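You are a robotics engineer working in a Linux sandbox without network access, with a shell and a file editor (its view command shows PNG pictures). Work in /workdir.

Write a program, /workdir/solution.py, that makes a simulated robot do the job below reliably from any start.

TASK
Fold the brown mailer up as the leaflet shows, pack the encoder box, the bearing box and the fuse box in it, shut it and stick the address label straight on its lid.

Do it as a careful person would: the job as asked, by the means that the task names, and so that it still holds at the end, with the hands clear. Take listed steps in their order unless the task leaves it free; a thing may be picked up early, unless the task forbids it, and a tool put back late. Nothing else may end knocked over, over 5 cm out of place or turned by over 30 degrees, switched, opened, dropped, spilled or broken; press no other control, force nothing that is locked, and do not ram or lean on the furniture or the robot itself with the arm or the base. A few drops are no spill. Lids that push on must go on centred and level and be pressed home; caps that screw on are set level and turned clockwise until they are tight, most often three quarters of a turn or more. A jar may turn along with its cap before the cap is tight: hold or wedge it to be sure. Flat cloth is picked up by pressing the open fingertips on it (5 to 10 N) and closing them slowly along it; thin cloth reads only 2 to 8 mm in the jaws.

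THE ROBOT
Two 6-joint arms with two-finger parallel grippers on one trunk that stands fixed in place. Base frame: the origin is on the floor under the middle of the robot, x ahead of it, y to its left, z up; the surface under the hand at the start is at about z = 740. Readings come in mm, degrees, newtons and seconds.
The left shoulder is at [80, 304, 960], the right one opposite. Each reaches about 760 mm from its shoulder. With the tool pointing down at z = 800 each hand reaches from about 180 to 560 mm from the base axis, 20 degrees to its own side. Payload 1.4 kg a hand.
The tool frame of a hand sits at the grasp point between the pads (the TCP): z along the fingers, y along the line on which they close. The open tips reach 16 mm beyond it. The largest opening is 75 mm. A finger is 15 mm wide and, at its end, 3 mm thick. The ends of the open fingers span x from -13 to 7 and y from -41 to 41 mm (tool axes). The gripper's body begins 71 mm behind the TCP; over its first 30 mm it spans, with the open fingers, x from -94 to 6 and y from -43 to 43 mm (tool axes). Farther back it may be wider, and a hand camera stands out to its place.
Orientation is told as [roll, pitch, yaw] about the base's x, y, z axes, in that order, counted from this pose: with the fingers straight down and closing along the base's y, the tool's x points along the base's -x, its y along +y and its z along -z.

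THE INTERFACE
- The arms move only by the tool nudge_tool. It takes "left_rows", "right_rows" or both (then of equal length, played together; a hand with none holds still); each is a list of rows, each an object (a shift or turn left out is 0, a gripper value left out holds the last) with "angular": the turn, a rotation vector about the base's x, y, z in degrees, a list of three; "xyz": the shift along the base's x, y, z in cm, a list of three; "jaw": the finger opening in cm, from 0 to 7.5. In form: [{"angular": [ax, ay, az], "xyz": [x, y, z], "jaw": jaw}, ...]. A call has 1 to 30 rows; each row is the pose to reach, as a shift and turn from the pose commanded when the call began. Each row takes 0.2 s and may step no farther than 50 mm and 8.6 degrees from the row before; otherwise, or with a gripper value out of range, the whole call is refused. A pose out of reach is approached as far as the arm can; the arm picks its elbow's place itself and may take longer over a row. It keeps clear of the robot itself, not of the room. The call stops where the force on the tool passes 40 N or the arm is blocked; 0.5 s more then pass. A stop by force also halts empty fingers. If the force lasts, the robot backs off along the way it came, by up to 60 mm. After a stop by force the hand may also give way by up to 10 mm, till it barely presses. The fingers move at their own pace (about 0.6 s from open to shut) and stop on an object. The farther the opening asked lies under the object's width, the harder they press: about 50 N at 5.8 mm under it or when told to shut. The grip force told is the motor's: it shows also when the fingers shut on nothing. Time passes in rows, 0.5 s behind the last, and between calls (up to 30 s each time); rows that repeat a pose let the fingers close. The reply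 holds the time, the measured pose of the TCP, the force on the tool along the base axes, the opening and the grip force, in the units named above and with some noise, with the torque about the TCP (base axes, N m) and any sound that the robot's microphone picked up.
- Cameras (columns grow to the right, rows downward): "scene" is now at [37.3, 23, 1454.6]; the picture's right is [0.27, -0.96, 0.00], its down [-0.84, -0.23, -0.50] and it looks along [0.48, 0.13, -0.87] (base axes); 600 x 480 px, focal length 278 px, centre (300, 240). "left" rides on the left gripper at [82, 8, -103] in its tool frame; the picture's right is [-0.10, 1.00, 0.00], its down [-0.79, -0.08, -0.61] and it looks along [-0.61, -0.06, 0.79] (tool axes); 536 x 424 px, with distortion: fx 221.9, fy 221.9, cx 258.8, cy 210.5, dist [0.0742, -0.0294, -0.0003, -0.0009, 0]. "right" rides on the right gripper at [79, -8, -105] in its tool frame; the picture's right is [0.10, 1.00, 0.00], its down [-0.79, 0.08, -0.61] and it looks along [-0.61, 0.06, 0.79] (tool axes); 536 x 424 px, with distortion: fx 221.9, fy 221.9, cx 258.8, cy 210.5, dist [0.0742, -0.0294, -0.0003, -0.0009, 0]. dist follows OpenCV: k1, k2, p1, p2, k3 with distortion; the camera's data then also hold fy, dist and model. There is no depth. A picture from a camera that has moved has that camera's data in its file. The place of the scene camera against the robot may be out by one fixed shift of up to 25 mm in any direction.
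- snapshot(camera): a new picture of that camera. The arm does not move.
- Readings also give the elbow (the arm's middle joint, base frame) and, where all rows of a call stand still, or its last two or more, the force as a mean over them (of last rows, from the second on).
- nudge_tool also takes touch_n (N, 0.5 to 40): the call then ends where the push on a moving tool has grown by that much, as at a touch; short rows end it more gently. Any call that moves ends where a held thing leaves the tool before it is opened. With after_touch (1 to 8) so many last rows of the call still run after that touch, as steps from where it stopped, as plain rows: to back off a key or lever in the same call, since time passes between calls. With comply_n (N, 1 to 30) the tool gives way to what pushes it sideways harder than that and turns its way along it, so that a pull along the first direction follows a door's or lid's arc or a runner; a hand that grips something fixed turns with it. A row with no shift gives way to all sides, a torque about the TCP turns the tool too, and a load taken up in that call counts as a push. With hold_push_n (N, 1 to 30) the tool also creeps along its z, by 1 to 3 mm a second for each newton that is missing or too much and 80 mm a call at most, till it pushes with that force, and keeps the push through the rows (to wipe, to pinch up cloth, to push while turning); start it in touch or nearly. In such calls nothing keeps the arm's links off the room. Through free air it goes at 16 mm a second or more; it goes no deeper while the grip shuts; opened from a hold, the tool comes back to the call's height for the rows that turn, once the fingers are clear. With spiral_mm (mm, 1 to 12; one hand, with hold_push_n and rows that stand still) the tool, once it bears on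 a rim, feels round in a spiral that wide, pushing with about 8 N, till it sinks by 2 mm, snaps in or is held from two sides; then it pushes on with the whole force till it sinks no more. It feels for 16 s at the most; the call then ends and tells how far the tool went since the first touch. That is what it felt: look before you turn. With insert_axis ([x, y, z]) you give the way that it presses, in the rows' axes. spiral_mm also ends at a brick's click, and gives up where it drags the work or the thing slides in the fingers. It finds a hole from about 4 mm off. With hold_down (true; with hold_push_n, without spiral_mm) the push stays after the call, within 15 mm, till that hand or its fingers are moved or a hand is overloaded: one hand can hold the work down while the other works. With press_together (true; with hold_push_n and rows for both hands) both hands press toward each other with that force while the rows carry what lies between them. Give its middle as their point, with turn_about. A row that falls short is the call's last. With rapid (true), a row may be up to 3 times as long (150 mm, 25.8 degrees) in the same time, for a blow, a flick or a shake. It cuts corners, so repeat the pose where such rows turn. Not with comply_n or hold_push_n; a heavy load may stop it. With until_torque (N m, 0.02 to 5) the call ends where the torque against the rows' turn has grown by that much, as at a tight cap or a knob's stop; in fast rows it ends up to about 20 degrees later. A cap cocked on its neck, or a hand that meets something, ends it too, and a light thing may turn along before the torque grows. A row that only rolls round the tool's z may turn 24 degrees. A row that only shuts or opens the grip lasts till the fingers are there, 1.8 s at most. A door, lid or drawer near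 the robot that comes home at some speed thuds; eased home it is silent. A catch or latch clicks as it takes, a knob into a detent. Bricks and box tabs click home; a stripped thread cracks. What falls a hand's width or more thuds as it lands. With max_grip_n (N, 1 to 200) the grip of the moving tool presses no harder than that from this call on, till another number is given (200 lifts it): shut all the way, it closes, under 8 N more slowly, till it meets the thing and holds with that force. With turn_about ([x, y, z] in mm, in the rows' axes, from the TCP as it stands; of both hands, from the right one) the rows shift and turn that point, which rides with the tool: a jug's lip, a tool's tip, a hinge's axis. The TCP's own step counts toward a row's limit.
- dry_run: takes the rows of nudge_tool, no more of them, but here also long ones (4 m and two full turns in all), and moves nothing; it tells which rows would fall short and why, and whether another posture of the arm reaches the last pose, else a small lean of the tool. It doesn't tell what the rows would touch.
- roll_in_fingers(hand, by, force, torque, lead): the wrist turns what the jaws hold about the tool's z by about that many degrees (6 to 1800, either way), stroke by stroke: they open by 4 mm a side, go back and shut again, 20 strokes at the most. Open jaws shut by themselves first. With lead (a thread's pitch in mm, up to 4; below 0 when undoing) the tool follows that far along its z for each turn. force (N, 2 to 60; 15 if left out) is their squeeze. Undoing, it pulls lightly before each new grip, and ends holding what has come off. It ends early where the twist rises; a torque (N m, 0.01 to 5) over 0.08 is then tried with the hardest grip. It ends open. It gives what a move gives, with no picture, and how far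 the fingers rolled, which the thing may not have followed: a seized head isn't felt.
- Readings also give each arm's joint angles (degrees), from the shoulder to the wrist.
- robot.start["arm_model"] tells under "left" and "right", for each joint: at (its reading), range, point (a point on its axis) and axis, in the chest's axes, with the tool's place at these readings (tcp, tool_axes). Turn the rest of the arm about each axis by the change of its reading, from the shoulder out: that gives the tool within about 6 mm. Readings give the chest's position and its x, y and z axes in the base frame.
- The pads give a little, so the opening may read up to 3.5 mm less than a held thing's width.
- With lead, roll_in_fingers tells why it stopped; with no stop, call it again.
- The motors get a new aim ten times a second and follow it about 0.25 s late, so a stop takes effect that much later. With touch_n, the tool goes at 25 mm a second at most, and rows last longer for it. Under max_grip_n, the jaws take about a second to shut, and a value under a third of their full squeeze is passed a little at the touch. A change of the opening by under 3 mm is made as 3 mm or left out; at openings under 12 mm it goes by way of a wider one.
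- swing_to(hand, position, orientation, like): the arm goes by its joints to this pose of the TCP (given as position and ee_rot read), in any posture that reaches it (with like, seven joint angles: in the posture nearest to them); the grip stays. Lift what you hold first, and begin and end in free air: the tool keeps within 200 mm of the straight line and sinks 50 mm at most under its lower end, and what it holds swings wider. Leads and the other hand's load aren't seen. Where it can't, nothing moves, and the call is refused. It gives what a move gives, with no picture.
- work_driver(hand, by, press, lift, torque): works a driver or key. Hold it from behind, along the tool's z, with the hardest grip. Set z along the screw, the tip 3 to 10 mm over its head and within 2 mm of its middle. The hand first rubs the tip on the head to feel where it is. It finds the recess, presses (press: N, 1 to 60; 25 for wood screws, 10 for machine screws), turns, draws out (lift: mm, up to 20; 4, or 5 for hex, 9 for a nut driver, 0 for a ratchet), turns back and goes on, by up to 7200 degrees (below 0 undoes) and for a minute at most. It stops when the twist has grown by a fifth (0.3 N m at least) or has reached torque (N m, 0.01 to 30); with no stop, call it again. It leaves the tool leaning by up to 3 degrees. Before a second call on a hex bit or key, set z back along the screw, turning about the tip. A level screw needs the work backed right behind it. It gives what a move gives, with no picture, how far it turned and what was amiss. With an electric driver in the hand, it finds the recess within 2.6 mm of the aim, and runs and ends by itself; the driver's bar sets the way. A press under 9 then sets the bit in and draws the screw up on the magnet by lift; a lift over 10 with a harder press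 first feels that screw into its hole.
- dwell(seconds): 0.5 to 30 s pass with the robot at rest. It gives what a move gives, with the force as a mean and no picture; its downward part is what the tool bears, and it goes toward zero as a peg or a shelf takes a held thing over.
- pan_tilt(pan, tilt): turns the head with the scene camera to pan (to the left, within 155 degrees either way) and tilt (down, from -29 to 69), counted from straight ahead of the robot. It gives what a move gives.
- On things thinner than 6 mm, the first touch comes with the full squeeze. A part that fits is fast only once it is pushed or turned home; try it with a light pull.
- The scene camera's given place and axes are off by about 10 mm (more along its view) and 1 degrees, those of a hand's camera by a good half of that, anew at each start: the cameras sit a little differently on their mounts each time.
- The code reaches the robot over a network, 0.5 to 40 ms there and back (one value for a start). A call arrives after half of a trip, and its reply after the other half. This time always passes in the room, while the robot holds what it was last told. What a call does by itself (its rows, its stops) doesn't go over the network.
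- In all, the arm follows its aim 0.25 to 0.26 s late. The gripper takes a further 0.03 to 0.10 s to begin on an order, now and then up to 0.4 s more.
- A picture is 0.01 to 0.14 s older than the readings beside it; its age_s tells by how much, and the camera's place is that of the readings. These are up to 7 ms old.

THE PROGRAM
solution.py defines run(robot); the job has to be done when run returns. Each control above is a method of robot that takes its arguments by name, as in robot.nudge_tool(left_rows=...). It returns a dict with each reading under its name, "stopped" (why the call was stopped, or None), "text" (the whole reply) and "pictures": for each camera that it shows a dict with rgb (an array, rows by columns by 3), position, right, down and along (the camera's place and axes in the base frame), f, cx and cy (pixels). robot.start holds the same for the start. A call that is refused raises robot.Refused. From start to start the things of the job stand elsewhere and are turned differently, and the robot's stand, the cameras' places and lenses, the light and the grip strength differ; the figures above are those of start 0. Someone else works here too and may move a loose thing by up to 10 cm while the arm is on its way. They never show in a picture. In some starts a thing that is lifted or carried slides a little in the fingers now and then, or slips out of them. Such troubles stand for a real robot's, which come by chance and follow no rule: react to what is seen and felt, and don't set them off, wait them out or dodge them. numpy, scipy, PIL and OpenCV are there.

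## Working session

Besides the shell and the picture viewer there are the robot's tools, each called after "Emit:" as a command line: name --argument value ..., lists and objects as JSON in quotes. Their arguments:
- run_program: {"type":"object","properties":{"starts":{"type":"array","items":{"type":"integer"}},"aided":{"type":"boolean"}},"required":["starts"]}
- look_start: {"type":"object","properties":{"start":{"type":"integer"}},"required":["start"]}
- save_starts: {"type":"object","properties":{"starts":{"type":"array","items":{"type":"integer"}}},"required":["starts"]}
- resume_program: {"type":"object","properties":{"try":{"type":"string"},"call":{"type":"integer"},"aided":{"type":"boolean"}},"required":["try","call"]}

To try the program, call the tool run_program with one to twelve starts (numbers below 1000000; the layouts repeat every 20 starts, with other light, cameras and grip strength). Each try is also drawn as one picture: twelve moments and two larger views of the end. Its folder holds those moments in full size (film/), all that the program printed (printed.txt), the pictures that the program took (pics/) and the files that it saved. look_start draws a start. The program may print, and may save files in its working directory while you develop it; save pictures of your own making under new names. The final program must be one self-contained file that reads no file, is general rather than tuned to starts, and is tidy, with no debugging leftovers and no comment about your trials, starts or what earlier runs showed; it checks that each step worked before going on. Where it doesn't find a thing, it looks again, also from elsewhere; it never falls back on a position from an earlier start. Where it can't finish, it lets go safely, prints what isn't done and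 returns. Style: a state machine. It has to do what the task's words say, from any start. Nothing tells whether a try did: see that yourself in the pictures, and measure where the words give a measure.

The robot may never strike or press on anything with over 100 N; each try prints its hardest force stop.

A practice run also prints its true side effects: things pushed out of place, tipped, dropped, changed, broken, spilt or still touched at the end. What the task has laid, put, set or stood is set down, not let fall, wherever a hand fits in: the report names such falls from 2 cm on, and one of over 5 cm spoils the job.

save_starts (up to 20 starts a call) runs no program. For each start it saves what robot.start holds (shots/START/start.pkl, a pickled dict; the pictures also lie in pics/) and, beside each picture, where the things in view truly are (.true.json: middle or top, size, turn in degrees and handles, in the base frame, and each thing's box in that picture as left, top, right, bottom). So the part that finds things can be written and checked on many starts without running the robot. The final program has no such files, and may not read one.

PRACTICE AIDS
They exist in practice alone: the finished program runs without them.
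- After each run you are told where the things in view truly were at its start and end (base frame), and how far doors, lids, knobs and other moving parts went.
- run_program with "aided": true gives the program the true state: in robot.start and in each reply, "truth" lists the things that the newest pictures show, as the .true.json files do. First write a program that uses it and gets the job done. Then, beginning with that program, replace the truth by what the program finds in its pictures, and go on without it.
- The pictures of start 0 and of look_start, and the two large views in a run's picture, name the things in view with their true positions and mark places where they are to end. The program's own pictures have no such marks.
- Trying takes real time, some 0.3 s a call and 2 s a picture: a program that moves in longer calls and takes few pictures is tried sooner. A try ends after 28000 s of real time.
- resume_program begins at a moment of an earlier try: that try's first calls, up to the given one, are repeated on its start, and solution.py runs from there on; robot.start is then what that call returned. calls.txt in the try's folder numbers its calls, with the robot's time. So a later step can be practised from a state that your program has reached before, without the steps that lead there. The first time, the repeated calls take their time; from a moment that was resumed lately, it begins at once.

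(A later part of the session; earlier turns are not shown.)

```bash
cd /workdir; ls; wc -l src/*.py expbase.py; cat mk.sh
```

```text
__pycache__
cal1.pkl
cal1.py
cal2.py
cal3.pkl
cal3.py
cal4.py
cal5.py
cam.py
exp.py
expbase.py
fit0.py
kin.py
lay.py
lib0.py
mk.sh
old
p.sh
pics
runs
shots
solution.py
src
start0
t1.py
t2.py
t3.py
t4.py
t5.py
t6.py
t7.py
v
vt.py
  202 src/a_geom.py
  276 src/b_motion.py
   89 src/c_camera.py
  180 src/d_mailer.py
   44 src/dev.py
  142 src/e_fit.py
  374 src/f_work.py
   56 src/g_plan.py
  110 expbase.py
 1473 total
#!/bin/bash
cd /workdir; cat src/[a-z]_*.py src/dev.py expbase.py ${1:-exp.py} > solution.py; python3 -m py_compile solution.py
```

```bash
cd /workdir; cat src/a_geom.py src/b_motion.py
```

```text
import copy
import functools
import re

import cv2
import numpy as np
from scipy.sparse.csgraph import dijkstra
from scipy.spatial import ConvexHull
from scipy.spatial.transform import Rotation

X, Y, Z = np.eye(3)
SIDES = ("left", "right")


# ------------------------------------------------------------------ geometry

def unit(v):
    v = np.asarray(v, float)
    return v / np.linalg.norm(v, axis=-1, keepdims=True)


def turn(rotvec):
    """Matrix of a rotation vector in degrees."""
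    return cv2.Rodrigues(np.radians(np.asarray(rotvec, float)))[0]


def rotvec(R):
    return Rotation.from_matrix(R).as_rotvec(degrees=True)


def wrap(deg, period=360.0):
    return (deg + period / 2) % period - period / 2


def cosd(deg):
    return np.cos(np.radians(deg))


def sind(deg):
    return np.sin(np.radians(deg))


class Pose:
    """A rigid frame: origin p (mm) and axes R (columns)."""

    def __init__(self, p=(0, 0, 0), R=np.eye(3)):
        self.p = np.array(p, float)
        self.R = np.array(R, float)

    def __mul__(self, other):
        return Pose(self.p + self.R @ other.p, self.R @ other.R)

    def __call__(self, points):
        return np.asarray(points, float) @ self.R.T + self.p

    def inv(self):
        return Pose(-self.R.T @ self.p, self.R.T)

    def shifted(self, shift):
        return Pose(self.p + shift, self.R)

    def nudged(self, six):
        return Pose(self.p + six[:3], turn(six[3:6]) @ self.R)

    def minus(self, other):
        return np.r_[self.p - other.p, rotvec(self.R @ other.R.T)]

    def toward(self, other, share):
        return self.nudged(other.minus(self) * share)

    @property
    def yaw(self):
        return np.degrees(np.arctan2(self.R[1, 0], self.R[0, 0]))


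def flat_pose(x, y, z, yaw):
    return Pose((x, y, z), turn(Z * yaw))


FINGERS_DOWN = np.diag([-1.0, 1.0, -1.0])


def from_rpy(rpy):
    return Rotation.from_euler("xyz", rpy, degrees=True).as_matrix() @ FINGERS_DOWN


def tool_axes(along, camera_side):
    """Tool axes with the fingers along one direction and the camera toward another."""
    z = unit(along)
    y = unit(np.cross(z, camera_side))
    return np.column_stack([np.cross(y, z), y, z])


# ---------------------------------------------------------------- kinematics

JOINT_MIN = np.array([-148, -88, 15, -88, 2, -118.0])
JOINT_MAX = np.array([173, 118, 175, 88, 178, 118.0])
UPPER_ARM, FOREARM, WRIST = 264.0, np.array([245.0, 0, 60]), 74.0
WRIST_TO_TCP = np.array([44.0, 0, 166.3])
TOOL_AT_ZERO = np.array([[0, 0, 1], [0, 1, 0], [-1, 0, 0.0]])


class Linkage:
    """One arm's kinematics; joint angles in degrees as the robot reads them."""

    def __init__(self, side):
        self.sign = 1 if side == "right" else -1
        self.root = np.array([60.0, -300.0 * self.sign, 960.0])

    def chain(self, q):
        """The tool's pose, and a point and the axis of each joint."""
        s = self.sign
        R1 = turn(Z * s * q[0])
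        R2 = R1 @ turn(Y * q[1])
        R3 = R2 @ turn(Y * (q[2] - 90))
        R4 = R3 @ turn(Y * q[3])
        R5 = R4 @ turn(Z * s * (90 - q[4]))
        R = R5 @ turn(X * s * q[5]) @ TOOL_AT_ZERO
        shoulder = self.root + 20 * R1[:, 0]
        elbow = shoulder + UPPER_ARM * R2[:, 2]
        bend = elbow + R3 @ FOREARM
        wrist = bend + WRIST * R4[:, 0]
        points = np.array([self.root, shoulder, elbow, bend, wrist, wrist])
        axes = np.array([s * Z, R1[:, 1], R1[:, 1], R1[:, 1], -s * R4[:, 2], s * R5[:, 0]])
        return Pose(wrist + R @ WRIST_TO_TCP, R), points, axes

    def forward(self, q):
        return self.chain(q)[0]

    def spine(self, q):
        """Points along the arm from the shoulder to the end of the wrist's motor."""
        _, points, axes = self.chain(q)
        return np.vstack([points[1:5], points[4] - 45 * self.sign * axes[4]])

    def inverse(self, pose):
        """Joint angles for a pose, or a stack of poses; beyond reach the elbow's angle comes out under its limit."""
        x, y, up = np.moveaxis(pose.p - pose.R @ WRIST_TO_TCP - self.root, -1, 0)
        azimuth = np.degrees(np.arctan2(y, x))
        along, across = pose.R[..., 2], pose.R[..., 0]
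        ahead = lambda v: v[..., 0] * cosd(azimuth) + v[..., 1] * sind(azimuth)
        aside = lambda v: v[..., 1] * cosd(azimuth) - v[..., 0] * sind(azimuth)
        swing = np.degrees(np.arcsin(np.clip(aside(along), -1, 1)))
        pitch = wrap(np.degrees(np.arctan2(-along[..., 2], ahead(along))) - 90) + 90
        out = np.hypot(x, y) - 20 - WRIST * cosd(pitch)
        up = up + WRIST * sind(pitch)
        fore = np.linalg.norm(FOREARM)
        c = (out ** 2 + up ** 2 - UPPER_ARM ** 2 - fore ** 2) / (2 * UPPER_ARM * fore)
        bend = np.arccos(np.clip(c, -1, 1))
        q2 = np.degrees(np.arctan2(out, up) - np.arctan2(fore * np.sin(bend), UPPER_ARM + fore * np.cos(bend)))
        q3 = np.degrees(bend + np.arctan2(FOREARM[2], FOREARM[0]))
        forward = ahead(across) * cosd(pitch) - across[..., 2] * sind(pitch)
        upward = ahead(across) * sind(pitch) + across[..., 2] * cosd(pitch)
        roll = np.degrees(np.arctan2(aside(across) * cosd(swing) - forward * sind(swing), -upward))
        s = self.sign
        return np.stack([s * azimuth, q2, q3 - 100 * np.maximum(c - 1, 0), pitch - q2 - q3 + 90, 90 - s * swing, s * roll], -1)

    def jacobian(self, q):
        """Metres of the TCP per radian of each joint."""
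        pose, points, axes = self.chain(q)
        return np.cross(axes, (pose.p - points) / 1000).T


def hand_parts(width):
    """The hand as convex clouds of points in its tool's axes: two fingers, body, wrist and camera."""
    block = lambda xs, ys, zs: np.array([(x, y, z) for x in xs for y in ys for z in zs], float)
    finger = np.vstack([block((-9, 7), (0, 3), (16,)), block((-32, 7), (0, 6), (-14,)), block((-75, 7), (0, 25), (-53, -70))])
    return [(finger + Y * width / 2) * [1, s, 1] for s in (-1, 1)] + [
        block((-94, -44, 8), (-44, 0, 44), (-60, -101)), block((-80, -8), (-36, 36), (-101, -200)),
        block((60, 110), (-30, 30), (-90, -135))]


@functools.cache
def hand_faces(width):
    """The planes that bound each of the hand's parts."""
    return [np.unique(ConvexHull(part).equations.round(3), axis=0) for part in hand_parts(width)]


def hand_gap(pose, width, points):
    """How far each point lies from the hand, at the least."""
    local = (points - pose.p) @ pose.R
    return np.min([(local @ faces[:, :3].T + faces[:, 3]).max(1) for faces in hand_faces(round(width))], 0)


def segment_gap(a, b, points):
    along = np.clip((points - a) @ (b - a) / ((b - a) @ (b - a)), 0, 1)
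    return np.linalg.norm(points - a - along[:, None] * (b - a), axis=1)


def hand_cloud(width):
    """Points all over the hand."""
    parts = hand_parts(width)
    return np.vstack([((part[:, None] + part) / 2)[np.triu_indices(len(part))] for part in parts])


BULK = np.vstack(hand_parts(60)[2:])
BULK_LEVEL = np.where(np.arange(len(BULK)) >= len(BULK) - len(hand_parts(60)[-1]), 855, 900)


def trunk_gap(bulk):
    """How far a hand, given by its BULK points along the last axis but one, keeps off the robot's own shelf."""
    x, z = bulk[..., 0], bulk[..., 2]
    return np.minimum(np.maximum(x - 165, z - BULK_LEVEL), x - 70).min(-1)

# -------------------------------------------------------------------- motion

PLAY = np.array([0.42, 0.6, 0.95, 1.27, 1.03, 0.82])     # degrees by which friction holds each joint back
PLAY_PER_LOAD = np.array([0.0, 0.1, 0.0, 0.0, 0.0, 0.0])
DROOP = np.array([0.0, -0.25, -0.08, 0.0, 0.0, 0.0])
STIFFNESS = np.array([80.0, 80, 80, 10, 10, 10])         # N m per radian
BACKLASH = np.array([0.18, 0.01, 0.0, 0.02, 0.06, 0.03])
FLEX = 0.07                                              # the links' give, as a share of the motors'
SAG = np.array([0.0, 0.06, 0.03, 0.35, 0.5, 0.1])        # degrees per N m of the arm's own weight
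MASSES = np.array([1.5, 1.0, 0.45, 0.4, 0.75])
MOST_STRAIN = 80.0                                       # mm by which a command may lie beyond what the hand touches
ROW_MM, ROW_DEG, MAX_ROWS = 48.0, 8.3, 30

# What calibration finds for each arm: joint offsets, the shift and turn of its root, those of its camera.
USUAL_ERRORS = np.r_[np.zeros(10), -0.93, np.zeros(7)]
ERROR_SPREAD = np.r_[1, 0.4, 0.4, 4, 2, 4, 15, 8, 8, 0.25, 0.25, 0.25, 5, 5, 5, 0.5, 0.5, 0.5]


class Step:
    """One row of a hand's path: true pose, opening (mm) and the force (N) to press with."""

    def __init__(self, pose, jaw=None, push=None):
        self.pose, self.jaw, self.push = pose, jaw, np.zeros(3) if push is None else push


class Arm:
    def __init__(self, side, reading):
        self.side = side
        self.link = Linkage(side)
        self.errors = USUAL_ERRORS.copy()
        self.read(reading)
        self.command = self.link.forward(self.q)
        self.mount = self.command.inv() * View(reading["pictures"][side]).pose
        self.cast = None
        self.heading = np.zeros(6)
        self.goal = self.pose
        self.jaw = self.width

    def read(self, reading):
        get = lambda name: reading[f"{self.side}_{name}"]
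        self.q = self.link.inverse(Pose(get("position"), from_rpy(get("ee_rot"))))
        self.force = np.array(get("ft_force"))
        self.width = get("grip_width")
        self.squeeze = get("gripper_force")

    def weight(self, q):
        """The torque (N m) of the arm's own weight at each joint."""
        pose, points, axes = self.link.chain(q)
        centres = np.vstack([(points[1:5] + points[2:]) / 2, pose([-35, 0, -95])])
        torques = np.cross((centres - points[:, None]) / 1000, -9.81 * Z) @ axes[..., None]
        return np.triu(torques[..., 0], -1) @ MASSES

    def root(self, errors):
        R = turn(errors[9:12])
        return Pose(self.link.root + errors[6:9] - R @ self.link.root, R)

    def tool(self, joints, errors):
        return self.root(errors) * self.link.forward(joints + errors[:6])

    def camera(self, joints, errors):
        return self.tool(joints, errors) * self.mount.nudged(errors[12:])

    @property
    def joints(self):
        """The joint readings with what the gears and links give way."""
        lead = self.link.inverse(self.command) - self.q
        return self.q + SAG * self.weight(self.q) - BACKLASH * np.clip(lead / PLAY, -1, 1) - FLEX * lead

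    @property
    def pose(self):
        return self.tool(self.joints, self.errors)

    def joints_for(self, pose):
        q = self.link.inverse(self.root(self.errors).inv() * pose) - self.errors[:6]
        return q - SAG * self.weight(q)

    def margin(self, pose):
        """Degrees left to the nearest joint limit, for a pose or a stack of poses; below zero it is out of reach."""
        root = self.root(self.errors).inv()
        q = self.link.inverse(Pose(root(pose.p), root.R @ pose.R)) - self.errors[:6]
        return np.minimum(q - JOINT_MIN, JOINT_MAX - q).min(-1)

    def solids(self):
        """The hand and the forearm as convex clouds of points."""
        pose, spine = self.pose, self.link.spine(self.q)
        cube = np.array([(x, y, z) for x in (-1, 1) for y in (-1, 1) for z in (-1, 1)]) * 42
        links = [np.vstack([a + cube, b + cube]) for a, b in zip(spine, spine[1:])]
        return [pose(part) for part in hand_parts(self.width)] + links

    def commands(self, steps):
        """Poses to command so that the joints, held back by friction, follow the steps."""
        q, poses = self.q.copy(), []
        for step in steps:
            wanted = self.joints_for(step.pose)
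            moving = np.abs(wanted - q) > 0.2
            self.heading = np.where(moving, np.sign(wanted - q), 0.7 * self.heading)
            q = np.where(moving, wanted, q)
            J = self.link.jacobian(wanted)
            torque = J.T @ step.push
            torque /= max(1, 1000 * np.linalg.norm(J @ (torque / STIFFNESS)) / MOST_STRAIN)
            play = PLAY + PLAY_PER_LOAD * np.abs(torque - self.weight(wanted))
            aim = wanted + DROOP + self.heading * BACKLASH + (1 + FLEX) * (self.heading * play + np.degrees(torque / STIFFNESS))
            poses.append(self.link.forward(np.clip(aim, JOINT_MIN + 0.5, JOINT_MAX - 0.5)))
        return poses


def line(start, end, mm=40.0, deg=7.0, jaw=None, push=None):
    """Steps along a straight line."""
    d = end.minus(start)
    n = int(max(1, np.ceil(np.linalg.norm(d[:3]) / mm), np.ceil(np.linalg.norm(d[3:]) / deg)))
    return [Step(start.nudged(d * (i + 1) / n), jaw, push) for i in range(n)]


class Route:
    """The shortest way for a hand between two poses that keeps off the obstacles, by way of some trial poses."""

    MARGIN = 20.0

    def __init__(self, arm, start, end, width, end_width, obstacles):
        self.arm, self.obstacles = arm, obstacles
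        self.ends = [(pose, w, min(self.gap(pose, w), self.MARGIN)) for pose, w in ((start, width), (end, end_width))]
        nodes = [start, end] + [pose for pose in self.trials(start, end) if self.gap(pose, max(width, end_width)) > 5]
        places, axes = np.array([n.p for n in nodes]), np.array([n.R for n in nodes])
        angles = np.degrees(np.arccos(np.clip((np.einsum("aij,bij->ab", axes, axes) - 1) / 2, -1, 1)))
        cost = np.hypot(np.linalg.norm(places - places[:, None], axis=-1), 4 * angles) + 30
        known = set()
        while True:
            before, path = dijkstra(cost, indices=0, return_predecessors=True)[1], [1]
            while path[0]:
                path.insert(0, before[path[0]])
            fresh = set(zip(path, path[1:])) - known
            if not fresh or len(known) > 400:
                break
            for a, b in fresh:
                cost[a, b] += self.penalty(nodes[a], nodes[b], end_width if a else max(width, end_width * (b == 1)))
            known |= fresh
        self.poses = [nodes[i] for i in path]

    def trials(self, start, end):
        chance = np.random.default_rng(0)
        poses = [pose.shifted(way * far) for pose in (start, end) for way in (Z, -pose.R[:, 2]) for far in (45, 100, 170)]
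        for _ in range(60):
            pose = start.toward(end, chance.uniform())
            pose.p += chance.normal(0, 90, 3)
            pose.p[2] = chance.uniform(830, 1030)
            poses.append(pose.nudged(np.r_[0, 0, 0, chance.normal(0, 10, 3)]))
        return poses

    def gap(self, pose, width):
        """The least room around the hand and forearm; a joint near its limit counts as little room."""
        points, radii = self.obstacles[:, :3], self.obstacles[:, 3]
        spine = self.arm.link.spine(self.arm.link.inverse(pose))[1:]
        links = np.min([segment_gap(a, b, points) for a, b in zip(spine, spine[1:])], 0) - 36
        lowest = pose(np.vstack(hand_parts(width)))[:, 2].min() - TABLE - CARD
        return min((np.minimum(hand_gap(pose, width, points), links) - radii).min(), lowest,
                   trunk_gap(pose(BULK)) + self.MARGIN, 5 * self.arm.margin(pose) + self.MARGIN)

    def penalty(self, a, b, width):
        for step in line(a, b, 20, 8)[::-1]:
            wanted = min([self.MARGIN] + [room + 0.2 * np.linalg.norm(step.pose.p - pose.p) for pose, _, room in self.ends])
            lack = wanted - 2 - self.gap(step.pose, width)
            if lack > 0:
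                return 2000 + 100 * max(lack, *(wanted - self.gap(s.pose, width) for s in line(a, b, 45, 15)))
        return 0


class Rig:
    """Both arms, moved by true poses."""

    def __init__(self, robot):
        self.robot = robot
        self.arms = {side: Arm(side, robot.start) for side in SIDES}
        self.left, self.right = self.arms["left"], self.arms["right"]
        self.reply = robot.start
        self.mailer, self.clutter, self.clicks = None, np.zeros((0, 3)), 0

    def take(self, reply):
        self.reply = reply
        self.clicks += "heard: click" in reply["text"]
        for arm in self.arms.values():
            arm.read(reply)

    def play(self, paths, settle=0, **options):
        """Runs {arm: steps} together, the shorter path waiting at its end, then rests for some rows."""
        count = max(len(steps) for steps in paths.values()) + settle
        tracks = {}
        for arm, steps in paths.items():
            aims = list(zip(arm.commands(steps), (step.jaw for step in steps)))
            tracks[arm] = [(arm.command, None)] + aims + aims[-1:] * (count - len(steps))
            arm.goal = steps[-1].pose
        rows = []
        for i in range(count):
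            gaps = [track[i + 1][0].minus(track[i][0]) for track in tracks.values()]
            parts = int(max(max(np.linalg.norm(g[:3]) / ROW_MM, np.linalg.norm(g[3:]) / ROW_DEG) for g in gaps)) + 1
            for k in range(1, parts + 1):
                rows.append({arm: (track[i][0].toward(track[i + 1][0], k / parts), track[i + 1][1])
                             for arm, track in tracks.items()})
        while rows:
            done = self.send(rows[:MAX_ROWS], options)
            if not done:
                return False
            rows = self.bridge(rows[done:])
        return True

    def bridge(self, rows):
        """The rows, led in from where the hands are commanded now."""
        if not rows:
            return rows
        gaps = [pose.minus(arm.command) for arm, (pose, _) in rows[0].items()]
        parts = int(max(max(np.linalg.norm(g[:3]) / ROW_MM, np.linalg.norm(g[3:]) / ROW_DEG) for g in gaps)) + 1
        return [{arm: (arm.command.toward(pose, k / parts), None) for arm, (pose, _) in rows[0].items()}
                for k in range(1, parts)] + rows

    def send(self, rows, options):
        """One call; returns how many rows are done, or 0 if it was stopped by anything but a giving grip."""
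        arguments = dict(options)
        for arm in rows[0]:
            sent = arguments[f"{arm.side}_rows"] = []
            for row in rows:
                pose, jaw = row[arm]
                d = pose.minus(arm.command)
                sent.append({"xyz": (d[:3] / 10).tolist(), "angular": d[3:].tolist()})
                if jaw is not None:
                    sent[-1]["jaw"] = jaw / 10
                    arm.jaw = jaw
        self.take(self.robot.nudge_tool(**arguments))
        stop = self.reply["stopped"] or ""
        whole = not stop and "short" not in self.reply["text"]
        gave = re.search(r"row (\d+).*left the tool", stop)
        for arm in self.arms.values() if stop else rows[0]:
            arm.command = rows[-1][arm][0] if whole else arm.link.forward(arm.q)
            if not whole and not gave:
                arm.goal = arm.pose
        if not whole:
            print("call cut short:", self.reply["stopped"], [t for t in self.reply["text"].split("\n") if "short" in t])
        return len(rows) if whole else max(int(gave.group(1)) - 1, 1) if gave else 0

    def resync(self, arm):
        """After a stop the robot sets its own command: finds it again by rocking the joints in free air."""
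        middle, misses = arm.link.inverse(arm.command), []
        for sway in (-2.5, 2.5):
            aim = middle + sway * np.array([0.5, -0.8, 1, -1, 1, 1])
            halfway = arm.command.toward(arm.link.forward(aim), 0.5)
            self.send([{arm: (pose, None)} for pose in [halfway] + [arm.link.forward(aim)] * 3], {})
            misses.append(arm.q + DROOP - aim)
        arm.command = arm.link.forward(aim + np.mean(misses, 0))
        arm.goal = arm.pose

    def go(self, arm, pose, settle=0, **how):
        return self.play({arm: line(arm.goal, pose, **how)}, settle)

    def obstacles(self, arm):
        """Points that a hand must keep off, each with a radius."""
        other = self.left if arm is self.right else self.right
        spine = other.link.spine(other.q)
        links = np.vstack([np.linspace(a, b, 6) for a, b in zip(spine, spine[1:])])
        clouds = [(self.mailer.skin(), CARD / 2), (self.clutter, 5), (other.pose(hand_cloud(other.width)), 8), (links, 50)]
        return np.vstack([np.c_[cloud, np.full(len(cloud), radius)] for cloud, radius in clouds])

    def reach(self, arm, pose, jaw=None):
        """Through free air to a pose."""
        ways = Route(arm, arm.goal, pose, arm.width, arm.width if jaw is None else jaw, self.obstacles(arm)).poses
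        steps = line(*ways[:2]) if len(ways) > 2 else []
        for a, b in list(zip(ways, ways[1:]))[len(ways) > 2:]:
            steps += [Step(a, jaw)] + line(a, b, jaw=jaw)
        return self.play({arm: steps})

    def look(self, arm):
        """A picture from a hand's camera, placed by the calibration, with the arms masked out."""
        view = View(self.robot.snapshot(camera=arm.side)["pictures"][arm.side], arm.cast)
        view.pose, view.joints = arm.camera(arm.joints, arm.errors), arm.joints
        for other in self.arms.values():
            for solid in other.solids()[:3 if other is arm else None]:
                view.hide(solid, 5)
        return view
```

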